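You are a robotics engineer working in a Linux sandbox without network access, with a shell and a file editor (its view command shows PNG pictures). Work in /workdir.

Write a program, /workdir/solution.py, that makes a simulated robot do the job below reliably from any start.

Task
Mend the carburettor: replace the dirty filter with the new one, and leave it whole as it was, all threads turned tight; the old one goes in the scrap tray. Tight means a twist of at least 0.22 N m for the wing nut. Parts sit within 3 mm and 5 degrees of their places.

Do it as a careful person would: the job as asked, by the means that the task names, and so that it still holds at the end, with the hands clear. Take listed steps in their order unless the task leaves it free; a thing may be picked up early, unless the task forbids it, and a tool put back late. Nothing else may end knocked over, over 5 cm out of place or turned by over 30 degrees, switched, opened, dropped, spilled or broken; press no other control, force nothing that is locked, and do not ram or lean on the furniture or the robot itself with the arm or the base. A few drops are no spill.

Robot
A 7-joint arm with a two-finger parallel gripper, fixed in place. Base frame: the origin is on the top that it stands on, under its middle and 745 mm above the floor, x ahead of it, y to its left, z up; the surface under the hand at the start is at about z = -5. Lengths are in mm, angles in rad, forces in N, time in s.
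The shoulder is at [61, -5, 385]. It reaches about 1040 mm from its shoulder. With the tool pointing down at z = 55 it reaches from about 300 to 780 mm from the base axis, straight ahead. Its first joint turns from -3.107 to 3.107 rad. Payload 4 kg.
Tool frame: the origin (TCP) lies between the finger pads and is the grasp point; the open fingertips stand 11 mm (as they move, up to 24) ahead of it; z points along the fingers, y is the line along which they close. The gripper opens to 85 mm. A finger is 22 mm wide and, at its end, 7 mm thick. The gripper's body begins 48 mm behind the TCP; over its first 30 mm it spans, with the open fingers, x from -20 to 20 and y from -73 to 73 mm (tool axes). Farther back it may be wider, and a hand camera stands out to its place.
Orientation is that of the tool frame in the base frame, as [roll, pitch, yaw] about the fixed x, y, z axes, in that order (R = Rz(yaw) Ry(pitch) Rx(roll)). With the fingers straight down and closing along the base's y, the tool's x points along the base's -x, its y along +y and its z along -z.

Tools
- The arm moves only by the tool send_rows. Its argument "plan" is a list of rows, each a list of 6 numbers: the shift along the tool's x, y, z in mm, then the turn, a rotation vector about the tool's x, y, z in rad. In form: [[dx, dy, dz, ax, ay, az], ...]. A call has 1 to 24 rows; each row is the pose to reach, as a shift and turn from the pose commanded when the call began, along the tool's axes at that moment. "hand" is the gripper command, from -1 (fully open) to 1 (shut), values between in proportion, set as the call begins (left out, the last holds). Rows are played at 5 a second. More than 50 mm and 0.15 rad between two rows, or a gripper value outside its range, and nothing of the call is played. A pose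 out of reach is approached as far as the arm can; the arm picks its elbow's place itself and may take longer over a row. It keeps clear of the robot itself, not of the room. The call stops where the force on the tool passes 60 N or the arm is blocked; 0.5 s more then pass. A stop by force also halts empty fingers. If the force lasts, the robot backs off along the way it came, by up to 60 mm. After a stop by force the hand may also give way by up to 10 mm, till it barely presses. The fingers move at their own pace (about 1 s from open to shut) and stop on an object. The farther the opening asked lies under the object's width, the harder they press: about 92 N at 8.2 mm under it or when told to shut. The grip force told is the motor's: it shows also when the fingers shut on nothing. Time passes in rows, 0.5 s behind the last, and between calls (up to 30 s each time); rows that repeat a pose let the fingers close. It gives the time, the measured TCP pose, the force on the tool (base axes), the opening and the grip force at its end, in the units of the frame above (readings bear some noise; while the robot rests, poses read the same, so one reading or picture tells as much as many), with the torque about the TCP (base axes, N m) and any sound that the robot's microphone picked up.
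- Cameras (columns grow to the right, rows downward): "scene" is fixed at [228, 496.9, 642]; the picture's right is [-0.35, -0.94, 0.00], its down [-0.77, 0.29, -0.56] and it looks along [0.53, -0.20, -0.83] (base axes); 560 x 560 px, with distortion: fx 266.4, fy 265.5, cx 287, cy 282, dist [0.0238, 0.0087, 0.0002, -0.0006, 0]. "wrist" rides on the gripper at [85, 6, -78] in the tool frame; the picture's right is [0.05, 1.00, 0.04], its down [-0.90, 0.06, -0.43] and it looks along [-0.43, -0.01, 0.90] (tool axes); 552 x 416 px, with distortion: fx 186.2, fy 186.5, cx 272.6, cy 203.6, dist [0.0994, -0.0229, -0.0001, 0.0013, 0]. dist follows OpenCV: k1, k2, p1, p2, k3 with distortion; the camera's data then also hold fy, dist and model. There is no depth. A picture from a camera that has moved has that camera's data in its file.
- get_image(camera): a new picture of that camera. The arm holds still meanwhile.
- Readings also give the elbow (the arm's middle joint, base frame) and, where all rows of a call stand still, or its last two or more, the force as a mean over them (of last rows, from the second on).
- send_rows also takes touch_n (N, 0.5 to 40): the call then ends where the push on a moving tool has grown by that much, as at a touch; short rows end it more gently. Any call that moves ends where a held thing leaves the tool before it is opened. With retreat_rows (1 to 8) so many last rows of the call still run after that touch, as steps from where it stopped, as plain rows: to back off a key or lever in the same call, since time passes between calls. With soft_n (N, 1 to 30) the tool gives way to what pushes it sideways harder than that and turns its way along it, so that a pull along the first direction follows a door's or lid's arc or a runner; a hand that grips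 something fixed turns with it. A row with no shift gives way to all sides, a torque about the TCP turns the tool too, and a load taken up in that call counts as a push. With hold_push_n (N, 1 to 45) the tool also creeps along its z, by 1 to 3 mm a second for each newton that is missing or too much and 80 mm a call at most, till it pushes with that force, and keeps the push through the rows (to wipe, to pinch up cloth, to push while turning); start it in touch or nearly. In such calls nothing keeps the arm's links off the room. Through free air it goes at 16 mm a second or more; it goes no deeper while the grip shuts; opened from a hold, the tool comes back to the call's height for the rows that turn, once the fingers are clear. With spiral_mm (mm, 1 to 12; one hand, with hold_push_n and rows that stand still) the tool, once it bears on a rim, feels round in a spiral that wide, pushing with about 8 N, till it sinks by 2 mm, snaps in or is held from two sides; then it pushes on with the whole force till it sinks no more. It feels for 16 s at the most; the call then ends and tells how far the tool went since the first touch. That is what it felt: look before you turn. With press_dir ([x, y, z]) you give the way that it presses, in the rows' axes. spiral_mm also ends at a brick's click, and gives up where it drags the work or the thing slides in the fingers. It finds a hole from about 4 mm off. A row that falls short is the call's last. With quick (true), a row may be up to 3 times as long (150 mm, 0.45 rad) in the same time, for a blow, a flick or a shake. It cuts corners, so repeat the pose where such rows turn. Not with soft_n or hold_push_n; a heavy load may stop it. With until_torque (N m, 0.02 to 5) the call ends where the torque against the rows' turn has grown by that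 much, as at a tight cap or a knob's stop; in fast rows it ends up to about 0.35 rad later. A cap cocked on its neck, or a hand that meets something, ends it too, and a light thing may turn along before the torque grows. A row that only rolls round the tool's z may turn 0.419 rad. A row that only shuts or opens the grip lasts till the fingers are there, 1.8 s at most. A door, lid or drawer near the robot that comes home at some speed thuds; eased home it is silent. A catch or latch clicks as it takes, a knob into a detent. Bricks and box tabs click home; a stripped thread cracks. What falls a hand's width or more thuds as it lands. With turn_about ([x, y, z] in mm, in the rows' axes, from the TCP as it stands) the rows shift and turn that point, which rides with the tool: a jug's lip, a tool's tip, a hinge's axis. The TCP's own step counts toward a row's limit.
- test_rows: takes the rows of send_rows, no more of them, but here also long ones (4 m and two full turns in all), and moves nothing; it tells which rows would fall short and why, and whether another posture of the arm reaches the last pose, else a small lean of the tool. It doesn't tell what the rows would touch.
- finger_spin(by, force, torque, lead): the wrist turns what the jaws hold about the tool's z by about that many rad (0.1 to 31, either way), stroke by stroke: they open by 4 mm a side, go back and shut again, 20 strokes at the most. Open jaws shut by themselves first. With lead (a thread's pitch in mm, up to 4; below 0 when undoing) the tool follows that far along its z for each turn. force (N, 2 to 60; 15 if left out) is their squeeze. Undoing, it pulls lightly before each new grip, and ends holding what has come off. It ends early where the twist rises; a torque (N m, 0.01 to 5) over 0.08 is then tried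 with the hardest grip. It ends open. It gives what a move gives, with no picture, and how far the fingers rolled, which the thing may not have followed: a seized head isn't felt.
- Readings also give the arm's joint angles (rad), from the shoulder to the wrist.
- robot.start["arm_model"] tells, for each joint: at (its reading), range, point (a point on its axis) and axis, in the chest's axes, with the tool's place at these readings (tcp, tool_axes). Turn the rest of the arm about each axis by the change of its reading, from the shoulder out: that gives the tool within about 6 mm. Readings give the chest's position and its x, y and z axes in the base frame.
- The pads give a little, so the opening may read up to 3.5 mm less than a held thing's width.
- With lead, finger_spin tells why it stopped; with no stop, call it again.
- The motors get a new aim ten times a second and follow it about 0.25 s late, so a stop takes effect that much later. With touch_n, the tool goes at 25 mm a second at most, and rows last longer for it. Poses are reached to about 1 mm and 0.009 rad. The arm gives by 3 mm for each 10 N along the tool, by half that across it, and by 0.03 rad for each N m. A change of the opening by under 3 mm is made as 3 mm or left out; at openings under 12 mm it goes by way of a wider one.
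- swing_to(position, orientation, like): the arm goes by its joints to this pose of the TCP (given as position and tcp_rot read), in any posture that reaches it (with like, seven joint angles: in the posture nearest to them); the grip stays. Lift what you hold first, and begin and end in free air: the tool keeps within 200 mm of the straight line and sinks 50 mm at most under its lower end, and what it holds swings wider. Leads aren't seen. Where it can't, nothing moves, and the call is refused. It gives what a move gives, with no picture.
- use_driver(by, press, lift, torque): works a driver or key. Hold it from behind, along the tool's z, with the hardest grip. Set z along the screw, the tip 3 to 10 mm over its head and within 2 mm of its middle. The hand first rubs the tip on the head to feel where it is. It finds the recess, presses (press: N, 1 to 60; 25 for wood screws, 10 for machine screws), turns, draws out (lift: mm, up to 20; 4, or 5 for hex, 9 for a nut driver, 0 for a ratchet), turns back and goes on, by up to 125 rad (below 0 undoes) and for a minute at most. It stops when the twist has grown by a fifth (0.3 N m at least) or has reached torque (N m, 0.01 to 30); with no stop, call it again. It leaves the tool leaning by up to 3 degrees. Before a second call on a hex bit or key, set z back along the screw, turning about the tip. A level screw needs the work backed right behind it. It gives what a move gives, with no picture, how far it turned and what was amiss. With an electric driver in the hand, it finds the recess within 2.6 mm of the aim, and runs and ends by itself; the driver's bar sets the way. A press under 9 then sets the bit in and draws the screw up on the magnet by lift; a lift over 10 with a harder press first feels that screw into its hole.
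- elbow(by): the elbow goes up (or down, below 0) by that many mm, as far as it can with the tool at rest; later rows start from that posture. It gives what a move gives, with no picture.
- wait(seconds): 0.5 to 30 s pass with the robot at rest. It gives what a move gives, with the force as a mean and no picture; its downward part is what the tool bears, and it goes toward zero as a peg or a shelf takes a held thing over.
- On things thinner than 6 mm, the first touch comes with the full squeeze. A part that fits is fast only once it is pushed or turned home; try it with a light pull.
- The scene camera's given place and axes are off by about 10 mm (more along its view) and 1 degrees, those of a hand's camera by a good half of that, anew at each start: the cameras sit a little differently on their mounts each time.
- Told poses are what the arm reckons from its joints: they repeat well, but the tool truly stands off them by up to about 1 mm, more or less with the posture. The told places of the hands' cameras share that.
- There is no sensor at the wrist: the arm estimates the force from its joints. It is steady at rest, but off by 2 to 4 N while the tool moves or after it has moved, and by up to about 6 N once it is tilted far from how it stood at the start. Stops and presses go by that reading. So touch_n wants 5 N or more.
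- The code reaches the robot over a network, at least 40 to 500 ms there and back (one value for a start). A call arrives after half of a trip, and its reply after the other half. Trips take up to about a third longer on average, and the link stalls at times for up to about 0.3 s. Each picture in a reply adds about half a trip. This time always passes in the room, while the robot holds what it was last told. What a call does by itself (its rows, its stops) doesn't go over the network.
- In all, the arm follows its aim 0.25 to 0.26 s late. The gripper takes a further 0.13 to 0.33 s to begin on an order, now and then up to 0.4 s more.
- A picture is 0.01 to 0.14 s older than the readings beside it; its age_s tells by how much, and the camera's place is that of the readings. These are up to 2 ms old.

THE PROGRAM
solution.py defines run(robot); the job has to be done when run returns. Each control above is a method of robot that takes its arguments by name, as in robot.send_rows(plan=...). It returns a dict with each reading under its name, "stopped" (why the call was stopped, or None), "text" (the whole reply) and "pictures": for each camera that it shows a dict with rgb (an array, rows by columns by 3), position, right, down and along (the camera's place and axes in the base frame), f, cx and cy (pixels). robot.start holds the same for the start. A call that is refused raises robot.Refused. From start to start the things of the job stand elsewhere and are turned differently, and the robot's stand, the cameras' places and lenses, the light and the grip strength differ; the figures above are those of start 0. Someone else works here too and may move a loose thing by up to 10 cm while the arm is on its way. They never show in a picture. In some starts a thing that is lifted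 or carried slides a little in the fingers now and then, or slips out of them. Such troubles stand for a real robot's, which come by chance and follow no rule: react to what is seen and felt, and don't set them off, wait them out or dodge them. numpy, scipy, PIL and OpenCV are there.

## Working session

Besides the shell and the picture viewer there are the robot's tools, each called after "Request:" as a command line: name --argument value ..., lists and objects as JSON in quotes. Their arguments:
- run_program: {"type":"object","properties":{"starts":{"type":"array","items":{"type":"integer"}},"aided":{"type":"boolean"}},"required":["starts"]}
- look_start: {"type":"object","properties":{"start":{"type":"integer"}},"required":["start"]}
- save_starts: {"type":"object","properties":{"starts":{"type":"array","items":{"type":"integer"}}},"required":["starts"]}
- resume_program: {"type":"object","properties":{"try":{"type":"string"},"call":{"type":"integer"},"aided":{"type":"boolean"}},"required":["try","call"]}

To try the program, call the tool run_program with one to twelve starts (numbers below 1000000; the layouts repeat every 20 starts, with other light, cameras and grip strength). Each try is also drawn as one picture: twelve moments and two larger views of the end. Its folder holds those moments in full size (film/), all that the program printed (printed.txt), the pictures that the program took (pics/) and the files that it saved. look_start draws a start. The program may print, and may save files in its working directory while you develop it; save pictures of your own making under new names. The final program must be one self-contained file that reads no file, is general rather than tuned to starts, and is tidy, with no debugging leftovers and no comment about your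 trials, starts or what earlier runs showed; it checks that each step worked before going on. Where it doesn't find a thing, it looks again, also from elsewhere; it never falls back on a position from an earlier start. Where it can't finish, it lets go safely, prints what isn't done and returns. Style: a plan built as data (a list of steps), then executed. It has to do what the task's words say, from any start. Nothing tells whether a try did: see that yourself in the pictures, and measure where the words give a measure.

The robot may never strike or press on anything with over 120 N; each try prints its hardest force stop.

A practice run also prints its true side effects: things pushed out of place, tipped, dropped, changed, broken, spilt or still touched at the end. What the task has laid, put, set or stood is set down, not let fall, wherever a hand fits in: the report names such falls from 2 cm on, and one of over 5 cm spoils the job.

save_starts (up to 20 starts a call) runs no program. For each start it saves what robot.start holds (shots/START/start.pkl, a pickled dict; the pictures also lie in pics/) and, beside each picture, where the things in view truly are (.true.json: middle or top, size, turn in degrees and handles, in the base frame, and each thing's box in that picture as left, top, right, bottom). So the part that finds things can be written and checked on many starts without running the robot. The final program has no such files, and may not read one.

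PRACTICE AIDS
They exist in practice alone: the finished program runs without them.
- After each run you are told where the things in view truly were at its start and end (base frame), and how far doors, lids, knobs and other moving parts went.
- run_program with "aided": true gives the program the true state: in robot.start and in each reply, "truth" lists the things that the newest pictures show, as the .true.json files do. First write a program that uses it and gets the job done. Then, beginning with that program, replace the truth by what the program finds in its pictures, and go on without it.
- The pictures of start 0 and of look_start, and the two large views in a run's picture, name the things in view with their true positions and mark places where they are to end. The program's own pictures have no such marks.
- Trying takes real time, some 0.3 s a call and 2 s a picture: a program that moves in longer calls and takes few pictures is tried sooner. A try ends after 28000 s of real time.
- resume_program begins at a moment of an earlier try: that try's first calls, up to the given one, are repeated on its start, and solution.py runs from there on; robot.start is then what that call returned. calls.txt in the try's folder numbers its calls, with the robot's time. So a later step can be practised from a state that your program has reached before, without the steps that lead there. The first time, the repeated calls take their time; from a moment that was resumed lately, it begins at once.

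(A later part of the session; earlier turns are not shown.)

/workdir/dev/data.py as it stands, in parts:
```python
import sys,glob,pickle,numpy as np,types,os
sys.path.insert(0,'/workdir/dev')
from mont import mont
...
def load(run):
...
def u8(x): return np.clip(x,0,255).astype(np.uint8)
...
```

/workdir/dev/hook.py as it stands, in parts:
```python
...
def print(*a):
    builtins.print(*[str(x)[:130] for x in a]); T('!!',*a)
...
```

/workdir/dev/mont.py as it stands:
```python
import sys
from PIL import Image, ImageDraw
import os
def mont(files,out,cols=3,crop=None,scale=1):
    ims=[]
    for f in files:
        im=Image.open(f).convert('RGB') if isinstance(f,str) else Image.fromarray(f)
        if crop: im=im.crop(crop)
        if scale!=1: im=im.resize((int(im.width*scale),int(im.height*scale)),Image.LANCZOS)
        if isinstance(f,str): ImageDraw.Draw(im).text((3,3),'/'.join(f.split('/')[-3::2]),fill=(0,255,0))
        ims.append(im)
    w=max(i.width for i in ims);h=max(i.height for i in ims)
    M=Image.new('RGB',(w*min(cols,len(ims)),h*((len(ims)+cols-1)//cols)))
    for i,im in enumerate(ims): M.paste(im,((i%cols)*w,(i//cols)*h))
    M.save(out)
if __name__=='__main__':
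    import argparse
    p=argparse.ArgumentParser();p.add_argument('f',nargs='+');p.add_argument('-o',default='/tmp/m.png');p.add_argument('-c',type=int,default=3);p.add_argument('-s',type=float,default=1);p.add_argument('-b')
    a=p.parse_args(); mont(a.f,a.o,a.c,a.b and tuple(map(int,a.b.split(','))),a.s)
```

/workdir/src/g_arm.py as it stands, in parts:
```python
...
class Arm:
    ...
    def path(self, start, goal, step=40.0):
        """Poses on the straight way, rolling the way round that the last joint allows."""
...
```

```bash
    def calibrate(self, marks, height_free):
        """Fit the lid's pose and the camera's mount to the marks from several pictures."""
        self.seat, self.arm.mount = adjust(self.seat, marks, freedom(20, height_free, 0, 0.1, 0.04),
                                           np.array([6, 6, 8, 0.012, 0.012, 0.012]))

    def measure_carburettor(self):
        """Find the lid's exact seat, and with it how the camera truly sits on the hand."""
        arm = self.arm
        if self.seat.rot[:, 1] @ toward(azimuth(self.seat.p)) < 0:
            self.seat = self.seat.turned(UP * PI)
        marks = self.sight_lid([(50, 10, 220, -1.4), (-50, 10, 220, 1.4), (0, 50, 190, 0.0)])
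        self.calibrate(marks, 10.0)

        over_knob = KNOB_HEIGHT * self.seat.scale + tip_reach(14.0)
        arm.set_opening(14.0)
        arm.move(pointing_down(self.seat.p + UP * (over_knob + 30), self.seat.yaw + PI / 2), 20.0)
        touches = []
        while len(touches) < 2 or abs(touches[-1] - touches[-2]) > 1.5:
            if len(touches) > 4 or not arm.feel(self.seat.p[2] + over_knob - 25):
                raise Trouble("the lid's knob isn't felt")
            touches.append(arm.tool.p[2])
            arm.glide(arm.aim.shifted(UP * 6))
        self.seat = self.seat.raised_to(np.mean(touches[-2:]) - over_knob)
        self.calibrate(marks, 0.0)
        arm.move(arm.aim.shifted(UP * 20))
        arm.set_opening(WIDE_OPEN)

        marks += self.sight_lid([(70, 45, 140, -0.5), (45, -20, 145, -2.0), (0, -10, 150, 0.0),
                                 (-70, 45, 140, 0.5), (-45, -20, 145, 2.0)])
        self.calibrate(marks, 0.0)
        misses = np.concatenate([m.misses(self.seat, arm.mount) for m in marks])
        if np.median(np.abs(misses)) > 0.8:
            raise Trouble("the pictures of the lid don't agree")

    def filter_seat(self):
        return replace(self.seat, p=self.seat.out([0, 0, RING_HEIGHT - PLATE_DEPTH]))

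    def survey_bench(self):
        """Find the tray, the new filter and the bare bench."""
        seat = self.seat
        self.lid, self.dirty = Lid(seat), Filter("dirty filter", self.filter_seat(), False)
        plate = Thing("carburettor", seat, (LID_SPINE, 0), LID_RADIUS, PLATE_LIP - PLATE_DEPTH)
        studs = [Thing("stud", replace(seat, p=seat.out([x, 0, 0])), (0, 0), STUD_RADIUS, STUD_RISE)
                 for x in (-STUD_OFFSET, STUD_OFFSET)]
        bench = Bench(flat(seat.out([0, 0, -LID_HEIGHT]), seat.yaw))
        self.scene = Scene(bench, [plate, *studs, self.lid, self.dirty])
        views = [self.look_at(point, HIGH_VIEW) for point in self.tour()]
        bench.learn_colour(views)

        self.tray = Thing("scrap tray", seat, (0, 0), 0.0, wall=TRAY_WALL)
        self.note_tray(views)
        self.new = Filter("new filter", seat.raised_to(bench.z + RING_HEIGHT * seat.scale), True)
        found = [fit_ring(view, pose, freedom(10, 2, 0, 0.1))
                 for view in views for pose in self.new.spot(view, self.scene)]
        if not found:
            raise Trouble("the new filter is nowhere to be seen")
        self.new.pose = max(found, key=lambda f: f[0])[1]
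        self.scene.things += [self.tray, self.new]
        bench.chart(views, self.scene.things)

    def note_tray(self, views):
        """Take the tray's outline from the picture that shows it most nearly from above."""
        found = [(length((tray[0].p - view.camera.p)[:2]), *tray)
                 for view in views for tray in spot_trays(view, self.scene.bench)]
        if not found:
            raise Trouble("the scrap tray isn't seen")
        _, self.tray.pose, self.tray.half = min(found, key=lambda f: f[0])

    def find_nuts(self):
        nuts = []
        for name, x in (("left wing nut", -STUD_OFFSET), ("right wing nut", STUD_OFFSET)):
            guess = Nut(name, replace(self.seat, p=self.seat.out([x, 0, NUT_HUB_HEIGHT])))
            pose = guess.measure(self.look_at(guess.stud, guess.view_height), guess.pose)
            if pose is None or length(pose.p - guess.stud) > 3:
                raise Trouble(f"the {name} isn't seen")
            nuts.append(Nut(name, pose))
        self.nuts = nuts
        self.scene.things += nuts
        left, right = (nut.stud for nut in nuts)
        self.seat = flat(at_height((left + right) / 2, self.seat.p[2]),
                         np.arctan2(*(right - left)[1::-1]), self.seat.scale)

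    def take_off_nut(self, index):
        nut = self.nuts[index]
        if nut.threaded:
            self.unscrew(nut)
            self.park_load()
        self.locate(nut)

    def take_off_lid(self):
        self.locate(self.lid)
        if self.lid.pose.p[2] > self.scene.bench.z + 50:
            self.transfer(self.lid, self.scene.free_places(self.lid))
            self.locate(self.lid)

    def in_tray(self, part):
        feet = part.pose.out(part.foot())
        return (self.tray.outside(feet).max() < 0
                and feet[:, 2].max() < self.scene.bench.z + TRAY_FLOOR + 10)

    def look_at_tray(self):
        try:
            self.note_tray([self.look_at(self.tray.pose.p, 300.0)])
        except Trouble:
            self.note_tray([self.look_at(point, HIGH_VIEW) for point in self.tour()])

    def tray_places(self, part):
        floor = self.scene.bench.z + TRAY_FLOOR + part.below * part.pose.scale
        middle = flat(at_height(self.tray.pose.p, floor), self.tray.pose.yaw, part.pose.scale)
        shifts = grid(16, 16, 4).reshape(-1, 3) @ middle.rot.T
        margins = -self.tray.outside(middle.out(part.foot()) + shifts[:, None]).max(axis=1)
        merits = 10 * np.sqrt(np.maximum(margins - TRAY_WALL, 0))
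        return [Places(middle.turned(UP * angle), shifts, merits) for angle in (0, PI)]

    def scrap_dirty_filter(self):
        self.look_at_tray()
        self.locate(self.dirty)
        if not self.in_tray(self.dirty):
            self.transfer(self.dirty, self.tray_places(self.dirty), slack=5.0)
            self.locate(self.dirty)
            self.look_at_tray()
        if not self.in_tray(self.dirty):
            raise Trouble("the dirty filter doesn't lie in the tray")

    def seat_part(self, part, seats):
        """Bring a part to its seat, unless it is there, and see that it sits right."""
        self.locate(part)
        if not agree(part.pose, seats[0], 2.0, 2.0, 0.025):
            self.transfer(part, [Places(seat) for seat in seats], 1.5, (6.0, 12.0, 25.0))
            self.locate(part)
        if not agree(part.pose, seats[0], 2.0, 2.0, 0.025):
            raise Trouble(f"the {part.name} doesn't sit in its place")

    def fit_new_filter(self):
        self.seat_part(self.new, [self.filter_seat(), self.filter_seat().turned(UP * PI)])

    def put_on_lid(self):
        self.seat_part(self.lid, [self.seat])

    def screw_on_nut(self, index):
        nut = self.nuts[index]
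        if not nut.threaded:
            self.start_thread(nut)
        self.run_down(nut)

    def stand_clear(self):
        self.look_at(self.seat.p, 280.0)


PLAN = [
    ("find the carburettor", Job.find_carburettor),
    ("measure the carburettor", Job.measure_carburettor),
    ("survey the bench", Job.survey_bench),
    ("find the wing nuts", Job.find_nuts),
    ("take off the left wing nut", Job.take_off_nut, 0),
    ("take off the right wing nut", Job.take_off_nut, 1),
    ("take off the lid", Job.take_off_lid),
    ("put the dirty filter in the scrap tray", Job.scrap_dirty_filter),
    ("fit the new filter", Job.fit_new_filter),
    ("put the lid back", Job.put_on_lid),
    ("screw the left wing nut tight", Job.screw_on_nut, 0),
    ("screw the right wing nut tight", Job.screw_on_nut, 1),
    ("stand clear", Job.stand_clear),
]
ATTEMPTS = 5


def attempt(job, name, step, *arguments):
    """Do a step, freeing the hand and beginning it anew after a trouble; tells if it is done."""
    troubles = (Trouble, job.arm.robot.Refused)
    for _ in range(ATTEMPTS):
        try:
            step(job, *arguments)
            return True
        except troubles as trouble:
            print(f"{name}: {trouble}")
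            with suppress(*troubles):
                job.let_go()
    return False


def run(robot):
    job = Job(robot)
    for index, entry in enumerate(PLAN):
        if not attempt(job, *entry):
            print("Not done: " + "; ".join(name for name, *_ in PLAN[index:]) + ".")
            return
    print("The filter is replaced and both wing nuts are tight.")
E
python3 - <<'E'
import re
def sub(f,a,b):
    s=open(f).read(); assert a in s,(f,a); open(f,'w').write(s.replace(a,b))
f='/workdir/src/h_parts.py'
s=open(f).read()
i=s.index('    def handling('); j=s.index('    def free_places(')
s=s[:i]+'''    def best_place(self, part, grip, options):
        """The best of the places for a part that is gripped like this, as (merit, pose)."""
        best = (-np.inf, None)
        for places in options:
            merits = places.merits + self.ease(part, places.pose.carry(grip), places.shifts)
            if merits.max() > best[0]:
                best = (merits.max(), places.pose.shifted(places.shifts[merits.argmax()]))
        return best

    def handling(self, part, options):
        """The best way to grip a part and the best of the places to bring it to."""
        best = (-np.inf, None, None)
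        for grip, cost in part.grips():
            at_start = self.ease(part, part.pose.carry(grip), np.zeros((1, 3)))[0] - cost
            if np.isfinite(at_start):
                merit, goal = self.best_place(part, grip, options)
                if at_start + merit > best[0]:
                    best = (at_start + merit, grip, goal)
        if best[1] is None:
            raise Trouble(f"the hand has no room or reach for the {part.name}")
        return best[1:]

'''+s[j:]
open(f,'w').write(s)
f='/workdir/src/f_bench.py'
sub(f,'''    def __init__(self, frame, views):
        self.frame, self.z = frame, frame.p[2]
        self.points = frame.out(grid(*self.HALF, self.STEP))
        around = np.abs(length(self.points - frame.p) - 220) < 100''','''    def __init__(self, frame):
        self.frame, self.z = frame, frame.p[2]
        self.points = frame.out(grid(*self.HALF, self.STEP))
        self.room = self.gap = np.full(self.points.shape[:2], -1000.0)
        self.grey = self.warmth = self.pinkness = self.colour = None

    def learn_colour(self, views):
        around = np.abs(length(self.points - self.frame.p) - 220) < 100''')
sub(f,"        self.room = self.gap = None\n","")
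s=open(f).read(); s=s[:s.index('def spot_tray')]+'''def spot_trays(view, bench):
    """Red rectangles of a tray's size, each as the pose of its rim and its half sizes."""
    step = 2.0
    points = at_height(view.camera.p, bench.z + TRAY_HEIGHT) + grid(450, 450, step)
    warmth, pinkness = bench.compare(view.sample(points, blur(view.rgb, 1.0)))
    red = opened(ndimage.binary_fill_holes((warmth > 0.7) & (pinkness > 0.22) & view.shows(points)),
                 13)
    for outline in cv2.findContours(red.astype(np.uint8), cv2.RETR_EXTERNAL,
                                    cv2.CHAIN_APPROX_SIMPLE)[0]:
        middle, sides, degrees = cv2.minAreaRect(outline)
        half = np.array([max(sides), min(sides)]) * step / 2 - 2.5
        if 95 < half[0] < 170 and 60 < half[1] < 120 and cv2.contourArea(outline) > 0.87 * np.prod(sides):
            yaw = np.radians(degrees) + (PI / 2 if sides[1] > sides[0] else 0)
            yield flat(points[0, 0] + np.r_[middle, 0] * step, yaw), half


def grey_specks(view, bench):
    """The middles of grey patches of a nut's size on the bench."""
    step, reach = 1.0, min(1.3 * (view.camera.p[2] - bench.z), 330)
    points = at_height(view.camera.p, bench.z + NUT_HUB_HEIGHT) + grid(reach, reach, step)
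    warmth, _ = bench.compare(blur(view.sample(points), 1.5))
    labels, _ = ndimage.label(ndimage.binary_dilation(warmth < 0.55, iterations=3) | ~view.shows(points))
    patches = (points[box][labels[box] == label]
               for label, box in enumerate(ndimage.find_objects(labels), 1))
    return [patch.mean(axis=0) for patch in patches if 100 < len(patch) * step ** 2 < 1400
            and bench.read(bench.room, patch).max() > 0]


'''
open(f,'w').write(s)
f='/workdir/src/e_ring.py'
s=open(f).read(); s=s[:s.index('    good = in_sight & (steepness > 2)')]+'''    good = in_sight & (steepness > 1.2)
    return Marks.seen(view, pose, points[good], normals[good], shifts[good]), in_sight.sum()


def fit_ring(view, pose, free):
    """Refine a filter's pose; gives the share of its outline that agrees, and the pose."""
    for reach in (7, 5, 3, 4):
        marks, in_sight = ring_marks(view, pose, reach)
        pose, _ = adjust(pose, [marks], free)
    pixels_a_mm = view.lens[0, 0] / length(pose.p - view.camera.p)
    return support(pose, [marks], 1.3 * pixels_a_mm) / max(in_sight, 55), pose


'''
open(f,'w').write(s)
f='/workdir/src/g_arm.py'
sub(f,'pace=0.4, **options):','pace=0.4, about=None, **options):')
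sub(f,'''        return self.play([self.aim.turned(UP * angle * s).shifted(UP * rise * s) for s in shares],
                         opening, **options)''','''        return self.follow([self.aim.turned(UP * angle * share, about).shifted(UP * rise * share)
                            for share in shares], opening, **options)''')
sub(f,'''    def glide(self, goal, step=40.0, **options):
        """Go straight to a pose; gives why it was stopped, or None."""
        poses = self.path(self.aim, goal, step) + [goal]
        for first in range(0, len(poses), 24):
            stopped = self.play(poses[first:first + 24], **options)
            if stopped:
                return stopped
        return None
''','''    def follow(self, poses, opening=None, **options):
        """Play any number of poses; gives why they were stopped, or None."""
        for first in range(0, len(poses), 24):
            stopped = self.play(poses[first:first + 24], opening, **options)
            if stopped:
                return stopped
        return None

    def glide(self, goal, step=40.0, **options):
        return self.follow(self.path(self.aim, goal, step) + [goal], **options)
''')
E
cat > dev/hook.py <<'E'


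# ---- dev logging
import builtins, pickle, traceback, sys
np.set_printoptions(precision=1, suppress=True, linewidth=220)
def T(*a):
    with open('trace.txt','a') as f: builtins.print(*a,file=f)
def print(*a):
    builtins.print(*[str(x)[:130] for x in a]); T('!!',*a)
def P(p): return 'None' if p is None else '%s y%.1f t%.1f'%(p.p,np.degrees(p.yaw),np.degrees(p.tilt))
class Spy:
    def __init__(s,r): s.r=r; s.start=r.start; s.Refused=r.Refused; s.last=r.start; s.n=0; s.k=0; s.truth=[]; s.arm=None
    def __getattr__(s,name):
        def call(**kw):
            o=getattr(s.r,name)(**kw); s.n+=1
            fr=[f.name for f in traceback.extract_stack() if f.name not in ('call','play','follow','glide','w','<listcomp>')]
            tag='/'.join(fr[-3:])
            if name=='get_image':
                s.truth=o.get('truth',[])
                st={k:v for k,v in s.last.items() if k not in('pictures','truth')}
                with open('log.pkl','ab') as f: pickle.dump((tag,o,st,s.arm.mount.copy()),f)
                T('   c%d PIC %d'%(s.n,s.k),tag); s.k+=1
            else:
                s.last=o
                extra=[l[:70] for l in o['text'].split('\n') if not l.startswith(('chest','elbow','time','position','tcp_rot','ft_force','moment','width','grip_force','joint','mean force','stops so'))]
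                p=Pose(np.array(o['position']),Rotation.from_euler('xyz',o['tcp_rot']).as_matrix())
                T('   c%d'%s.n,tag,'t',o['time'],P(p),'F',o['ft_force'],'Mz',o['moment'][2],'w',o['width'],'g',o['grip_force'],'q7 %.2f el %d'%(o['joint angles'][6],o['elbow'][2]),*extra)
            return o
        return call
SPY=None
def _truth(part,p):
    nm={'lid':'air cleaner lid'}.get(part.name,'wing nut' if 'nut' in part.name else part.name)
    c=[t for t in SPY.truth if t['name']==nm and 'centre' in t]
    if not c: return ''
    t=min(c,key=lambda t:length(np.array(t['centre'])-p.p)); return 'TRUE %s y%s t%s z%s'%(t['centre'],t['yaw'],t['tilt'],t['foot_top_z'])
def _wrapm(cls,name):
    f=cls.__dict__[name]
    def w(self,view,guess,*a,**k):
        r=f(self,view,guess,*a,**k); T(' *',name,self.name,P(r),'d',None if r is None else r.p-guess.p,_truth(self,r or guess)); return r
    setattr(cls,name,w)
for c in (Lid,Filter,Nut):
    for n in ('measure','track'):
        if n in c.__dict__: _wrapm(c,n)
def _wrapf(name):
    f=globals()[name]
    def w(*a,**k):
        r=f(*a,**k); T('     ',name,'%.2f'%r[0]); return r
    globals()[name]=w
for n in ('find_bore','find_wings','fit_ring'): _wrapf(n)
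_lower=Job.lower
def w(self,goal,*a,**k):
    T(' * lower',self.load.name,'goal',P(goal),'tool z %.1f'%tool_for(goal,self.held).p[2]); return _lower(self,goal,*a,**k)
Job.lower=w
_attempt=attempt
def attempt(job,name,*a):
    SPY.arm=job.arm; T('=====',name,'call',SPY.n)
    try:
        r=job.arm.robot; job.arm.robot=None
        import types; m=types.ModuleType('S'); m.__dict__.update(globals()); sys.modules['S']=m
        for v in list(globals().values()):
            if isinstance(v,type) and v.__module__==Job.__module__ and v is not Job: v.__module__='S'
        Job.__module__='S'
        with open('job_%d.pkl'%SPY.n,'wb') as f: pickle.dump(job,f)
    except Exception as e: T('pickle',e)
    job.arm.robot=r
    ok=_attempt(job,name,*a)
    if 'measure' in name or 'find the wing' in name: T(' * seat',P(job.seat),'s %.3f'%job.seat.scale,job.arm.mount[:3],job.arm.mount[3:]*1000)
    return ok
_run=run
def run(robot):
    global SPY
    SPY=Spy(robot)
    try: _run(SPY)
    except Exception: T(traceback.format_exc()); raise
E
cat > dev/build.sh <<'E'
#!/bin/bash
cd /workdir
if [ "$1" = final ]; then cat src/*.py > solution.py; else cat src/*.py dev/hook.py "$@" > solution.py; fi
python3 -c "import solution"; rm -rf __pycache__
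E
chmod +x dev/build.sh; sed -i 's/^ATTEMPTS = 5/ATTEMPTS = 2/' src/i_job.py; dev/build.sh; wc solution.py
```

```text
/dev/vda        252G  1.9G   80G   3% /
 1518  7469 67586 solution.py
```

Request:
run_program --starts '[0,6,10]' --aided true

```text
start 0: the program ran to its end; ended at 508 s after 255 calls; force stops 0; side effects: none; picture: runs/012_start0/film.png
truly, at the start (base frame, mm): new filter middle [766.0, 82.0, 16.0], turned -100.0 degrees; air cleaner lid middle [580.0, 251.0, 116.0], turned 130.0 degrees; wing nut middle [617.0, 207.0, 122.0], turned 25.0 degrees; wing nut middle [542.0, 295.0, 122.0], turned 130.0 degrees; dirty filter middle [580.0, 251.0, 88.0], turned 130.0 degrees; scrap tray top [431.0, 445.0, -1.0], turned 113.0 degrees; carburettor leaflet middle [285.0, 111.0, 127.0], turned 128.0 degrees; scrap tray middle [431.0, 445.0, 10.0], turned 113.0 degrees
truly, at the end (base frame, mm): new filter middle [766.0, 82.0, 16.0], turned -100.0 degrees; air cleaner lid middle [485.0, 139.0, 7.0], turned 130.0 degrees; wing nut middle [708.0, 266.0, 3.0], turned 33.0 degrees; wing nut middle [672.0, 329.0, 3.0], turned 54.0 degrees; dirty filter middle [579.0, 251.0, 88.0], turned 130.0 degrees; scrap tray top [431.0, 445.0, -1.0], turned 113.0 degrees; scrap tray middle [431.0, 445.0, 10.0], turned 113.0 degrees; carburettor leaflet middle [285.0, 111.0, 127.0], turned 128.0 degrees; white lens middle [851.0, -51.0, 18.0], turned 118.0 degrees
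truly, parts that move: blue kit box inner wall turns from 90 (shut) to 0 (open) degrees: -0 at the start, -0 to -0 on the way, -0 at the end
put the dirty filter in the scrap tray: the dirty filter is no longer where it was
put the dirty filter in the scrap tray: the dirty filter is no longer where it was
Not done: put the dirty filter in the scrap tray; fit the new filter; put the lid back; screw the left wing nut tight; screw the r

start 6: the program ran to its end; ended at 522 s after 248 calls; force stops 0; side effects: kit box leaflet was pushed out of place; picture: runs/012_start6/film.png
truly, at the start (base frame, mm): new filter middle [159.0, -776.0, 20.0], turned -53.0 degrees; air cleaner lid middle [271.0, -634.0, 124.0], turned 44.0 degrees; wing nut middle [228.0, -676.0, 130.0], turned 44.0 degrees; wing nut middle [315.0, -593.0, 131.0], turned 79.0 degrees; dirty filter middle [271.0, -634.0, 94.0], turned 44.0 degrees; scrap tray top [464.0, -497.0, 2.0], turned 56.0 degrees; carburettor leaflet middle [210.0, -395.0, 131.0], turned 35.0 degrees; hub bearing middle [-81.0, -381.0, 10.0], turned -80.0 degrees; dust cap middle [-77.0, -285.0, 9.0], turned -86.0 degrees
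truly, at the end (base frame, mm): new filter middle [159.0, -776.0, 20.0], turned -53.0 degrees; air cleaner lid middle [3.0, -827.0, 12.0], turned -24.0 degrees; wing nut middle [93.0, -640.0, 7.0], turned 23.0 degrees; wing nut middle [51.0, -699.0, 7.0], turned -41.0 degrees; dirty filter middle [271.0, -635.0, 94.0], turned 43.0 degrees; scrap tray top [464.0, -497.0, 2.0], turned 56.0 degrees; carburettor leaflet middle [210.0, -395.0, 131.0], turned 35.0 degrees; scrap tray middle [464.0, -497.0, 13.0], turned 56.0 degrees; hub bearing middle [-81.0, -381.0, 10.0], turned -80.0 degrees
truly, parts that move: blue kit box inner wall turns from 90 (shut) to 0 (open) degrees: -0 at the start, -0 to -0 on the way, -0 at the end; blue kit box wall top turns from 90 (shut) to 0 (open) degrees: -0 at the start, -0 to -0 on the way, -0 at the end; blue kit box left front ear turns from 90 (shut) to 0 (open) degrees: -0 at the start, -0 to -0 on the way, 0 at the end; blue kit box front wall turns from 90 (shut) to 0 (open) degrees: -0 at the start, -0 to -0 on the way, 0 at the end; blue kit box right front ear turns from 90 (shut) to 0 (open) degrees: 0 at the start, 0 to 0 on the way, 0 at the end
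take off the right wing nut: stopped in row 20: the arm was blocked; the commanded pose is now the measured one
put the dirty filter in the scrap tray: the dirty filter is no longer where it was
put the dirty filter in the scrap tray: the dirty filter is no longer where it was
Not done: put the dirty filter in the scrap tray; fit the new filter; put the lid back; screw the left wing nut tight; screw the r

start 10: the program ran to its end; ended at 517 s after 245 calls; force stops 0; side effects: none; picture: runs/012_start10/film.png
truly, at the start (base frame, mm): new filter middle [671.0, -323.0, 19.0], turned -76.0 degrees; air cleaner lid middle [646.0, -132.0, 121.0], turned 92.0 degrees; wing nut middle [648.0, -191.0, 127.0], turned -83.0 degrees; wing nut middle [644.0, -73.0, 126.0], turned 92.0 degrees; dirty filter middle [646.0, -132.0, 91.0], turned 92.0 degrees; scrap tray top [656.0, 137.0, 0.0], turned 91.0 degrees; carburettor leaflet middle [337.0, -70.0, 129.0], turned 88.0 degrees; scrap tray middle [656.0, 137.0, 11.0], turned 91.0 degrees
truly, at the end (base frame, mm): new filter middle [671.0, -323.0, 19.0], turned -76.0 degrees; air cleaner lid middle [646.0, -133.0, 121.0], turned 92.0 degrees; wing nut middle [696.0, -62.0, 9.0], turned -175.0 degrees; wing nut middle [542.0, -221.0, 5.0], turned -176.0 degrees; dirty filter middle [646.0, -133.0, 91.0], turned 92.0 degrees; scrap tray top [656.0, 137.0, 0.0], turned 91.0 degrees; carburettor leaflet middle [296.0, -88.0, 129.0], turned 77.0 degrees; scrap tray middle [656.0, 137.0, 11.0], turned 91.0 degrees
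truly, parts that move: blue kit box left front ear turns from 90 (shut) to 0 (open) degrees: -0 at the start, -0 to -0 on the way, -0 at the end; blue kit box inner wall turns from 90 (shut) to 0 (open) degrees: 0 at the start, 0 to 0 on the way, 0 at the end; blue kit box wall top turns from 90 (shut) to 0 (open) degrees: -0 at the start, -0 to -0 on the way, -0 at the end; blue kit box front wall turns from 90 (shut) to 0 (open) degrees: -0 at the start, -0 to -0 on the way, -0 at the end; blue kit box left side turns from 90 (shut) to 0 (open) degrees: 0 at the start, 0 to 0 on the way, 0 at the end; blue kit box right front ear turns from 90 (shut) to 0 (open) degrees: -0 at the start, -0 to -0 on the way, -0 at the end; blue kit box right side turns from 90 (shut) to 0 (open) degrees: 0 at the start, 0 to 0 on the way, 0 at the end; blue kit box back wall turns from 90 (shut) to 0 (open) degrees: -0 at the start, -0 to -0 on the way, -0 at the end
take off the right wing nut: stopped in row 20: the held thing left the tool; the commanded pose is now the measured one
take off the right wing nut: the right wing nut is nowhere to be seen
Not done: take off the right wing nut; take off the lid; put the dirty filter in the scrap tray; fit the new filter; put the lid b
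```

```bash
cd /workdir && wc -l src/*; cat > dev/t.sh <<'E'
#!/bin/bash
# t.sh run from to
awk -v a=$2 -v b=$3 '/^   c[0-9]+ /{n=substr($1,2)+0} n>=a&&n<=b' /workdir/runs/$1/trace.txt | cut -c1-${4:-230}
E
chmod +x dev/t.sh; grep -E "=====|!!|seat" runs/012_start*/trace.txt | cut -c1-170; dev/t.sh 012_start0 228 245 | grep -v fit_ring
```

```text
  202 src/a_geometry.py
   71 src/b_fit.py
  100 src/c_lid.py
   41 src/d_nut.py
   54 src/e_ring.py
  103 src/f_bench.py
  142 src/g_arm.py
  228 src/h_parts.py
  503 src/i_job.py
 1444 total
runs/012_start0/trace.txt:===== find the carburettor call 0
runs/012_start0/trace.txt:===== measure the carburettor call 3
runs/012_start0/trace.txt: * seat [579.7 251.6 112.6] y-49.6 t0.0 s 1.000 [-1.2 -4.   5.7] [ 1.  -8.3 -6.9]
runs/012_start0/trace.txt:===== survey the bench call 27
runs/012_start0/trace.txt:===== find the wing nuts call 41
runs/012_start0/trace.txt: * seat [579.3 251.6 112.6] y-49.9 t0.0 s 1.000 [-1.2 -4.   5.7] [ 1.  -8.3 -6.9]
runs/012_start0/trace.txt:===== take off the left wing nut call 45
runs/012_start0/trace.txt:===== take off the right wing nut call 121
runs/012_start0/trace.txt:===== take off the lid call 197
runs/012_start0/trace.txt:===== put the dirty filter in the scrap tray call 228
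runs/012_start0/trace.txt:!! put the dirty filter in the scrap tray: the dirty filter is no longer where it was
runs/012_start0/trace.txt:!! put the dirty filter in the scrap tray: the dirty filter is no longer where it was
runs/012_start0/trace.txt:!! Not done: put the dirty filter in the scrap tray; fit the new filter; put the lid back; screw the left wing nut tight; screw the right wing n
runs/012_start10/trace.txt:===== find the carburettor call 0
runs/012_start10/trace.txt:===== measure the carburettor call 5
runs/012_start10/trace.txt: * seat [ 646.8 -132.4  117.6] y-88.0 t0.0 s 1.022 [ 0.6  0.5 -1.1] [-9.5 16.8  3.8]
runs/012_start10/trace.txt:===== survey the bench call 34
runs/012_start10/trace.txt:===== find the wing nuts call 55
runs/012_start10/trace.txt: * seat [ 646.  -132.3  117.6] y-88.0 t0.0 s 1.022 [ 0.6  0.5 -1.1] [-9.5 16.8  3.8]
runs/012_start10/trace.txt:===== take off the left wing nut call 59
runs/012_start10/trace.txt:===== take off the right wing nut call 143
runs/012_start10/trace.txt:!! take off the right wing nut: stopped in row 20: the held thing left the tool; the commanded pose is now the measured one
runs/012_start10/trace.txt:!! take off the right wing nut: the right wing nut is nowhere to be seen
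runs/012_start10/trace.txt:!! Not done: take off the right wing nut; take off the lid; put the dirty filter in the scrap tray; fit the new filter; put the lid back; screw
runs/012_start6/trace.txt:===== find the carburettor call 0
runs/012_start6/trace.txt:===== measure the carburettor call 3
runs/012_start6/trace.txt: * seat [ 271.3 -634.8  120.7] y-136.4 t0.0 s 1.038 [ 1.7 -1.5 -4.3] [4.2 5.5 5.4]
runs/012_start6/trace.txt:===== survey the bench call 30
runs/012_start6/trace.txt:===== find the wing nuts call 47
runs/012_start6/trace.txt: * seat [ 271.  -634.2  120.7] y-136.5 t0.0 s 1.038 [ 1.7 -1.5 -4.3] [4.2 5.5 5.4]
runs/012_start6/trace.txt:===== take off the left wing nut call 51
runs/012_start6/trace.txt:===== take off the right wing nut call 110
runs/012_start6/trace.txt:!! take off the right wing nut: stopped in row 20: the arm was blocked; the commanded pose is now the measured one
runs/012_start6/trace.txt:===== take off the lid call 178
runs/012_start6/trace.txt:===== put the dirty filter in the scrap tray call 211
runs/012_start6/trace.txt:!! put the dirty filter in the scrap tray: the dirty filter is no longer where it was
runs/012_start6/trace.txt:!! put the dirty filter in the scrap tray: the dirty filter is no longer where it was
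runs/012_start6/trace.txt:!! Not done: put the dirty filter in the scrap tray; fit the new filter; put the lid back; screw the left wing nut tight; screw the right wing n
   c228 PIC 33 locate/look_at/look
 * measure lid [485.1 139.7   2.1] y-49.5 t0.4 d [-0.9  0.1 -0.9] TRUE [485.0, 139.0, 7.0] y130.0 t0 z[-5.0, 19.0]
===== put the dirty filter in the scrap tray call 228
   c229 look_at/travel/move t 463.3 [407.6 173.6 251.5] y-21.8 t0.3 F [-0.7, -0.4, 1.5] Mz -0.15 w 85.3 g 0.1 q7 -0.86 el 775
   c230 look_at/travel/move t 465.8 [372.4 380.1 250.9] y50.5 t0.4 F [1.7, -0.7, 0.9] Mz 0.07 w 85.3 g 0.1 q7 -0.20 el 729
   c231 look_at/travel/move t 466.6 [372.4 380.2 250.9] y50.4 t0.3 F [1.7, -0.8, 0.9] Mz 0.08 w 85.3 g 0.2 q7 -0.20 el 729
   c232 look_at/travel/move t 467.6 [373.4 379.5 250.5] y50.4 t0.3 F [1.3, -1.7, 0.7] Mz -0.05 w 85.3 g 0.1 q7 -0.20 el 729
   c233 PIC 34 look_at_tray/look_at/look
   c234 look_at/travel/move t 469.9 [502.5 216.7 214.1] y26.1 t0.2 F [1.0, -1.4, 0.6] Mz -0.05 w 85.3 g 0.1 q7 -0.14 el 720
   c235 PIC 35 locate/look_at/look
 * measure dirty filter [579.  251.  106.6] y-49.4 t0.6 d [-0.7 -0.6  0.5] TRUE [579.0, 251.0, 88.0] y130.0 t0 z[66.0, 109.0]
   c236 transfer/pick_up/set_opening t 472.4 [502.4 216.7 213.8] y26.2 t0.3 F [1.0, -1.3, 0.6] Mz -0.04 w 33.8 g 0.2 q7 -0.14 el 720
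   c237 pick_up/travel/move t 475.9 [610.7 278.3 150.8] y130.8 t0.2 F [-0.6, -0.4, 0.9] Mz -0.03 w 33.8 g 0.0 q7 1.46 el 591
   c238 PIC 36 pick_up/expect_in_place/look
 * measure dirty filter [578.7 252.6 105.9] y-49.7 t2.4 d [-0.3  1.6 -0.7] TRUE [579.0, 251.0, 88.0] y130.0 t0 z[66.0, 109.0]
   c239 transfer/pick_up/feel t 480.8 [610.5 278.2 106.2] y130.7 t0.3 F [-0.2, -0.4, 0.7] Mz -0.01 w 33.8 g 0.0 q7 1.44 el 568
   c240 PIC 37 pick_up/expect_in_place/look
 * measure dirty filter None d None TRUE [579.0, 251.0, 88.0] y130.0 t0 z[66.0, 109.0]
!! put the dirty filter in the scrap tray: the dirty filter is no longer where it was
   c241 attempt/attempt/let_go t 484.1 [610.9 279.2 200. ] y130.8 t0.3 F [1.1, -0.7, 0.3] Mz -0.12 w 33.8 g 0.0 q7 1.48 el 614
   c242 look_at/travel/move t 485.5 [610.8 278.8 251.9] y130.8 t0.2 F [0.1, -0.6, 0.5] Mz -0.16 w 33.8 g 0.0 q7 1.51 el 633
   c243 look_at/travel/move t 486.3 [610.8 278.7 251.6] y130.8 t0.2 F [0.0, -0.7, 0.5] Mz -0.17 w 33.8 g 0.2 q7 1.51 el 633
   c244 look_at/travel/move t 489.2 [373.1 380.  250.6] y50.5 t0.2 F [-1.0, -0.6, 0.8] Mz 0.0 w 33.8 g 0.0 q7 -0.21 el 729
   c245 look_at_tray/look_at/set_opening t 490.8 [373.3 379.9 250.2] y50.5 t0.2 F [-1.0, -0.6, 0.8] Mz 0.0 w 85.0 g 0.1 q7 -0.21 el 729
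```

```bash
cd /workdir && grep -B9 -A8 "!! take off the right wing nut: stopped" runs/012_start10/trace.txt | cut -c1-260;  grep -B5 -A5 "!! take off the right wing nut: stopped" runs/012_start6/trace.txt | cut -c1-260; head -5 runs/012_start10/trace.txt
```

```text
   c199 bring_over/travel/move t 434.4 [ 648.  -191.1  180.9] y72.0 t0.3 F [-1.1, -0.5, 0.3] Mz -0.02 w 13.6 g 45.4 q7 1.10 el 574
   c200 bring_over/travel/move t 437.3 [751.1 -56.8 182.3] y24.6 t0.5 F [-2.2, -1.1, -0.6] Mz -0.11 w 12.8 g 45.7 q7 0.27 el 527
   c201 bring_over/travel/move t 438.2 [751.1 -56.9 182.4] y24.6 t0.5 F [-2.2, -1.1, -0.7] Mz -0.11 w 12.8 g 45.4 q7 0.27 el 527
   c202 bring_over/travel/move t 439.3 [750.9 -56.8 181.3] y24.6 t0.5 F [-2.7, -0.6, 0.2] Mz -0.13 w 12.8 g 45.6 q7 0.27 el 527
   c203 PIC 23 bring_over/sense_load/look
      find_bore 1.12
 * track right wing nut [751.6 -56.7 164.6] y24.6 t0.2 d [0. 0. 0.] TRUE [751.0, -57.0, 164.0] y3.0 t0 z[155.0, 173.0]
   c204 park_load/bring_over/move t 440.7 [751.  -56.7 181.5] y24.6 t0.5 F [-2.8, -0.6, 0.2] Mz -0.13 w 12.8 g 46.1 q7 0.27 el 527
   c205 park_load/bring_over/move t 445.2 [751.3 -56.3  84.4] y24.6 t0.4 F [-0.3, -2.9, -1.4] Mz -0.03 w 0.0 g 31.5 q7 0.25 el 480 stopped in row 20: the held thing left the tool; the commanded pose is
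!! take off the right wing nut: stopped in row 20: the held thing left the tool; the commanded pose is now the measured one
   c206 attempt/let_go/set_opening t 446.5 [751.1 -55.9  84.1] y24.6 t0.5 F [-1.2, -1.0, -1.8] Mz -0.05 w 14.0 g 0.0 q7 0.24 el 482
   c207 attempt/attempt/let_go t 449.9 [751.4 -55.9 200.1] y24.6 t0.5 F [0.0, -3.6, -0.2] Mz -0.1 w 14.0 g 0.1 q7 0.30 el 537
   c208 look_at/travel/move t 451.2 [751.1 -56.5 220.5] y24.6 t0.5 F [-2.1, -2.0, -1.0] Mz -0.15 w 14.0 g 0.0 q7 0.31 el 543
   c209 look_at/travel/move t 453.0 [669.8 -44.9 220.4] y-4.8 t0.1 F [-1.6, -1.7, -0.8] Mz -0.11 w 14.0 g 0.0 q7 -0.35 el 622
   c210 look_at/travel/move t 454.5 [669.9 -45.  209.8] y-4.8 t0.1 F [-2.2, -1.0, -1.0] Mz 0.02 w 14.0 g 0.0 q7 -0.36 el 618
   c211 locate/look_at/set_opening t 456.4 [670.  -44.7 210.5] y-4.8 t0.1 F [-2.5, -1.3, -1.8] Mz -0.14 w 85.2 g 0.0 q7 -0.36 el 619
   c212 PIC 24 locate/look_at/look
      find_bore 0.02
   c169 park_load/release/move t 380.7 [  93.  -639.4   69.1] y-136.1 t0.1 F [-1.5, -0.1, 1.2] Mz -0.19 w 30.1 g 0.1 q7 -1.00 el 554
   c170 park_load/release/move t 381.7 [  93.  -639.4   69.1] y-136.1 t0.1 F [-1.4, -0.1, 1.2] Mz -0.18 w 30.1 g 0.1 q7 -1.00 el 554
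   c171 park_load/release/move t 382.9 [  93.5 -639.    69.1] y-136.1 t0.2 F [-2.1, -0.5, 1.2] Mz -0.16 w 30.1 g 0.0 q7 -1.00 el 554
   c172 look_at/travel/move t 384.4 [  93.2 -638.6   90.7] y-136.1 t0.1 F [-1.2, -0.5, 2.0] Mz -0.22 w 30.1 g 0.0 q7 -1.00 el 567
   c173 look_at/travel/move t 389.2 [  42.9 -637.2   93. ] y-8.3 t19.6 F [0.6, 0.0, 1.6] Mz 0.01 w 30.1 g 0.1 q7 1.24 el 494 the wrist leant on something, up to 22 N stopped in row 20: the arm was blocked; the commanded pose is now the 
!! take off the right wing nut: stopped in row 20: the arm was blocked; the commanded pose is now the measured one
   c174 attempt/attempt/let_go t 392.4 [  43.3 -637.4  200.1] y-8.5 t19.6 F [1.4, 0.0, 2.4] Mz -0.12 w 30.1 g 0.0 q7 1.23 el 553
   c175 look_at/travel/move t 394.2 [  42.6 -636.2   90.7] y-6.8 t20.1 F [0.9, 0.0, 1.4] Mz 0.01 w 30.1 g 0.1 q7 1.29 el 490
   c176 look_at/travel/move t 397.1 [  43.7 -636.    50.4] y-6.8 t20.1 F [0.8, 0.1, 2.4] Mz 0.27 w 30.1 g 0.2 q7 1.30 el 462
   c177 locate/look_at/set_opening t 398.9 [  43.7 -636.1   50.8] y-6.8 t20.1 F [0.7, 0.1, 2.4] Mz 0.27 w 85.0 g 0.0 q7 1.30 el 462
   c178 PIC 26 locate/look_at/look
===== find the carburettor call 0
   c1 attempt/find_carburettor/move t 1.0 [459.9  11.1 370.1] y179.9 t0.1 F [0.0, 0.0, 0.0] Mz 0.0 w 85.2 g 0.0 q7 2.36 el 700
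   c2 attempt/find_carburettor/move t 6.6 [600.3  14.8 350.6] y1.6 t11.3 F [-2.4, -2.0, -0.8] Mz -0.04 w 85.2 g 0.0 q7 -0.27 el 751
   c3 attempt/find_carburettor/move t 7.5 [600.2  15.  350.3] y1.6 t11.3 F [-2.6, -2.0, -1.1] Mz -0.03 w 85.2 g 0.0 q7 -0.27 el 751
   c4 attempt/find_carburettor/unwind t 15.3 [599.5  14.8 350.1] y1.4 t11.7 F [-2.3, -0.7, -0.8] Mz -0.1 w 85.2 g 0.1 q7 0.00 el 764
```

```bash
cd /workdir && cat > dev/pics.py <<'E'
import sys; sys.path.insert(0,'/workdir/dev')
from data import *
ims=[]
for a in sys.argv[1:]:
    if '_' in a: vs=load('/workdir/runs/'+a)
    else:
        im=u8(vs[int(a)].rgb).copy(); cv2.putText(im,a,(5,20),0,0.7,(0,255,0),2); ims.append(im)
mont(ims,'/tmp/m.png',3)
E
python3 dev/pics.py 012_start10 23 24 25 012_start0 36 37 012_start6 26; grep -hE "leant|thud|sound|knock|struck" runs/012_start10/trace.txt runs/012_start6/trace.txt | cut -c1-260; dev/t.sh 012_start10 189 199; grep -h "track" runs/012_start*/trace.txt | cut -c1-200; python3 - <<'E'
import json,glob
for s in (0,6,10):
    seen={}
    for f in glob.glob(f'/workdir/shots/{s}/**/*.true.json',recursive=True):
        d=json.load(open(f)); d=d if isinstance(d,list) else d.get('things',d)
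        for t in d:
            if 'leaflet' in t['name']: seen[t['name']]=t
    print(s,seen.values())
E
```

```text
   c173 look_at/travel/move t 389.2 [  42.9 -637.2   93. ] y-8.3 t19.6 F [0.6, 0.0, 1.6] Mz 0.01 w 30.1 g 0.1 q7 1.24 el 494 the wrist leant on something, up to 22 N stopped in row 20: the arm was blocked; the commanded pose is now the 
   c189 take_off_nut/unscrew/thread_holds t 409.6 [ 647.9 -191.6  149.3] y71.9 t0.6 F [-1.6, -0.8, -1.5] Mz -0.03 w 13.6 g 45.6 q7 1.10 el 566
   c190 unscrew/swing_back/set_opening t 411.1 [ 647.9 -191.6  149.2] y71.9 t0.6 F [-0.8, -1.0, -1.8] Mz -0.07 w 44.4 g 0.0 q7 1.10 el 566
   c191 unscrew/swing_back/roll t 414.4 [ 648.  -191.5  149.9] y-108.3 t0.7 F [-1.6, -1.5, -0.8] Mz -0.23 w 44.4 g 0.1 q7 -1.10 el 574
   c192 unscrew/stroke/roll t 418.6 [ 648.  -191.1  149.5] y71.8 t0.4 F [-1.2, -1.7, -0.4] Mz -0.03 w 13.6 g 46.3 q7 1.09 el 561
   c193 unscrew/thread_holds/feel t 420.3 [ 648.  -191.1  149.5] y71.9 t0.3 F [-1.0, -2.2, -0.4] Mz -0.05 w 13.6 g 45.2 q7 1.10 el 561 stopped in row 5: the force on the tool changed by as much as was aske
   c194 take_off_nut/unscrew/thread_holds t 421.4 [ 648.  -191.1  149.5] y71.9 t0.3 F [-0.9, -2.5, -0.4] Mz -0.04 w 13.6 g 45.8 q7 1.10 el 561
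   c195 unscrew/swing_back/set_opening t 422.9 [ 648.1 -191.3  149.9] y71.9 t0.3 F [-1.5, -1.9, -0.3] Mz -0.11 w 44.4 g 0.1 q7 1.10 el 561
   c196 unscrew/swing_back/roll t 426.3 [ 648.  -190.4  150.2] y-108.0 t0.4 F [-3.4, -0.2, -1.6] Mz -0.19 w 44.4 g 0.0 q7 -1.12 el 580
   c197 unscrew/stroke/roll t 430.5 [ 647.7 -191.8  150.9] y71.8 t0.3 F [-3.3, 0.6, -2.3] Mz -0.19 w 13.6 g 45.7 q7 1.08 el 557
   c198 unscrew/thread_holds/feel t 432.2 [ 648.1 -191.6  159. ] y71.9 t0.3 F [-3.2, -0.2, -1.1] Mz -0.05 w 13.6 g 45.5 q7 1.09 el 563
   c199 bring_over/travel/move t 434.4 [ 648.  -191.1  180.9] y72.0 t0.3 F [-1.1, -0.5, 0.3] Mz -0.02 w 13.6 g 45.4 q7 1.10 el 574
 * track left wing nut [671.3 330.2 161.6] y40.5 t0.3 d [0.9 0.1 0. ] TRUE [671.0, 330.0, 162.0] y54.0 t0 z[154.0, 171.0]
 * track left wing nut [671.4 329.7  11.5] y40.5 t0.3 d [0.2 0.5 0. ] TRUE [671.0, 329.0, 12.0] y54.0 t0 z[3.0, 20.0]
 * track right wing nut [709.5 267.  161.7] y18.0 t0.2 d [ 1.   0.9 -0. ] TRUE [708.0, 266.0, 161.0] y32.0 t0 z[152.0, 170.0]
 * track right wing nut [708.  265.9  11.7] y18.1 t0.2 d [0. 0. 0.] TRUE [707.0, 265.0, 11.0] y32.0 t0 z[3.0, 20.0]
 * track right wing nut [708.1 266.7  11.3] y18.1 t0.2 d [-0.3  0.2 -0. ] TRUE [707.0, 266.0, 11.0] y33.0 t0 z[2.0, 20.0]
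 * track left wing nut [ 542.3 -214.3  164.8] y-155.6 t0.3 d [ 0.2  6.3 -0. ] TRUE [542.0, -220.0, 166.0] y-176.0 t0 z[157.0, 175.0]
 * track left wing nut [ 543.2 -225.5   14.9] y-155.6 t0.3 d [ 1.1 -4.8  0. ] TRUE [542.0, -226.0, 16.0] y-176.0 t0 z[7.0, 25.0]
 * track left wing nut [ 542.5 -220.4   14.8] y-155.6 t0.3 d [0. 0. 0.] TRUE [541.0, -221.0, 16.0] y-176.0 t0 z[7.0, 25.0]
 * track right wing nut [751.6 -56.7 164.6] y24.6 t0.2 d [0. 0. 0.] TRUE [751.0, -57.0, 164.0] y3.0 t0 z[155.0, 173.0]
 * track left wing nut [  43.  -695.7  165. ] y-23.9 t0.3 d [-6.1  2.2 -0. ] TRUE [45.0, -697.0, 167.0] y-41.0 t3 z[157.0, 177.0]
 * track left wing nut [  49.8 -698.2   15.3] y-23.8 t0.3 d [ 0.2 -0.1  0. ] TRUE [52.0, -699.0, 17.0] y-42.0 t3 z[7.0, 27.0]
 * track left wing nut [  48.6 -697.2   15.3] y-23.8 t0.3 d [-0.2  0.1 -0. ] TRUE [51.0, -698.0, 17.0] y-42.0 t3 z[7.0, 27.0]
 * track right wing nut [  87.8 -635.3  165.9] y-136.2 t0.3 d [-4.7  4.1  0. ] TRUE [93.0, -640.0, 165.0] y23.0 t0 z[156.0, 174.0]
 * track right wing nut [  96.7 -644.2   16.2] y-136.1 t0.3 d [ 4.  -4.5  0. ] TRUE [97.0, -644.0, 15.0] y23.0 t0 z[6.0, 24.0]
 * track right wing nut [  92.2 -639.1   15.8] y-136.1 t0.3 d [-0.2  0.2 -0. ] TRUE [93.0, -639.0, 15.0] y23.0 t0 z[6.0, 24.0]
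0 dict_values([{'name': 'carburettor leaflet', 'centre': [285.0, 111.0, 127.0], 'size': [420.0, 193.0, 265.0], 'yaw': 128.0, 'tilt': 0, 'foot_top_z': [-5.0, 260.0], 'box': [355, 246, 568, 506]}])
6 dict_values([{'name': 'carburettor leaflet', 'centre': [210.0, -395.0, 131.0], 'size': [420.0, 193.0, 265.0], 'yaw': 35.0, 'tilt': 0, 'foot_top_z': [-2.0, 263.0], 'box': [301, 273, 387, 454]}])
10 dict_values([{'name': 'carburettor leaflet', 'centre': [337.0, -70.0, 129.0], 'size': [420.0, 193.0, 265.0], 'yaw': 88.0, 'tilt': 0, 'foot_top_z': [-4.0, 262.0], 'box': [375, 338, 545, 506]}])
```

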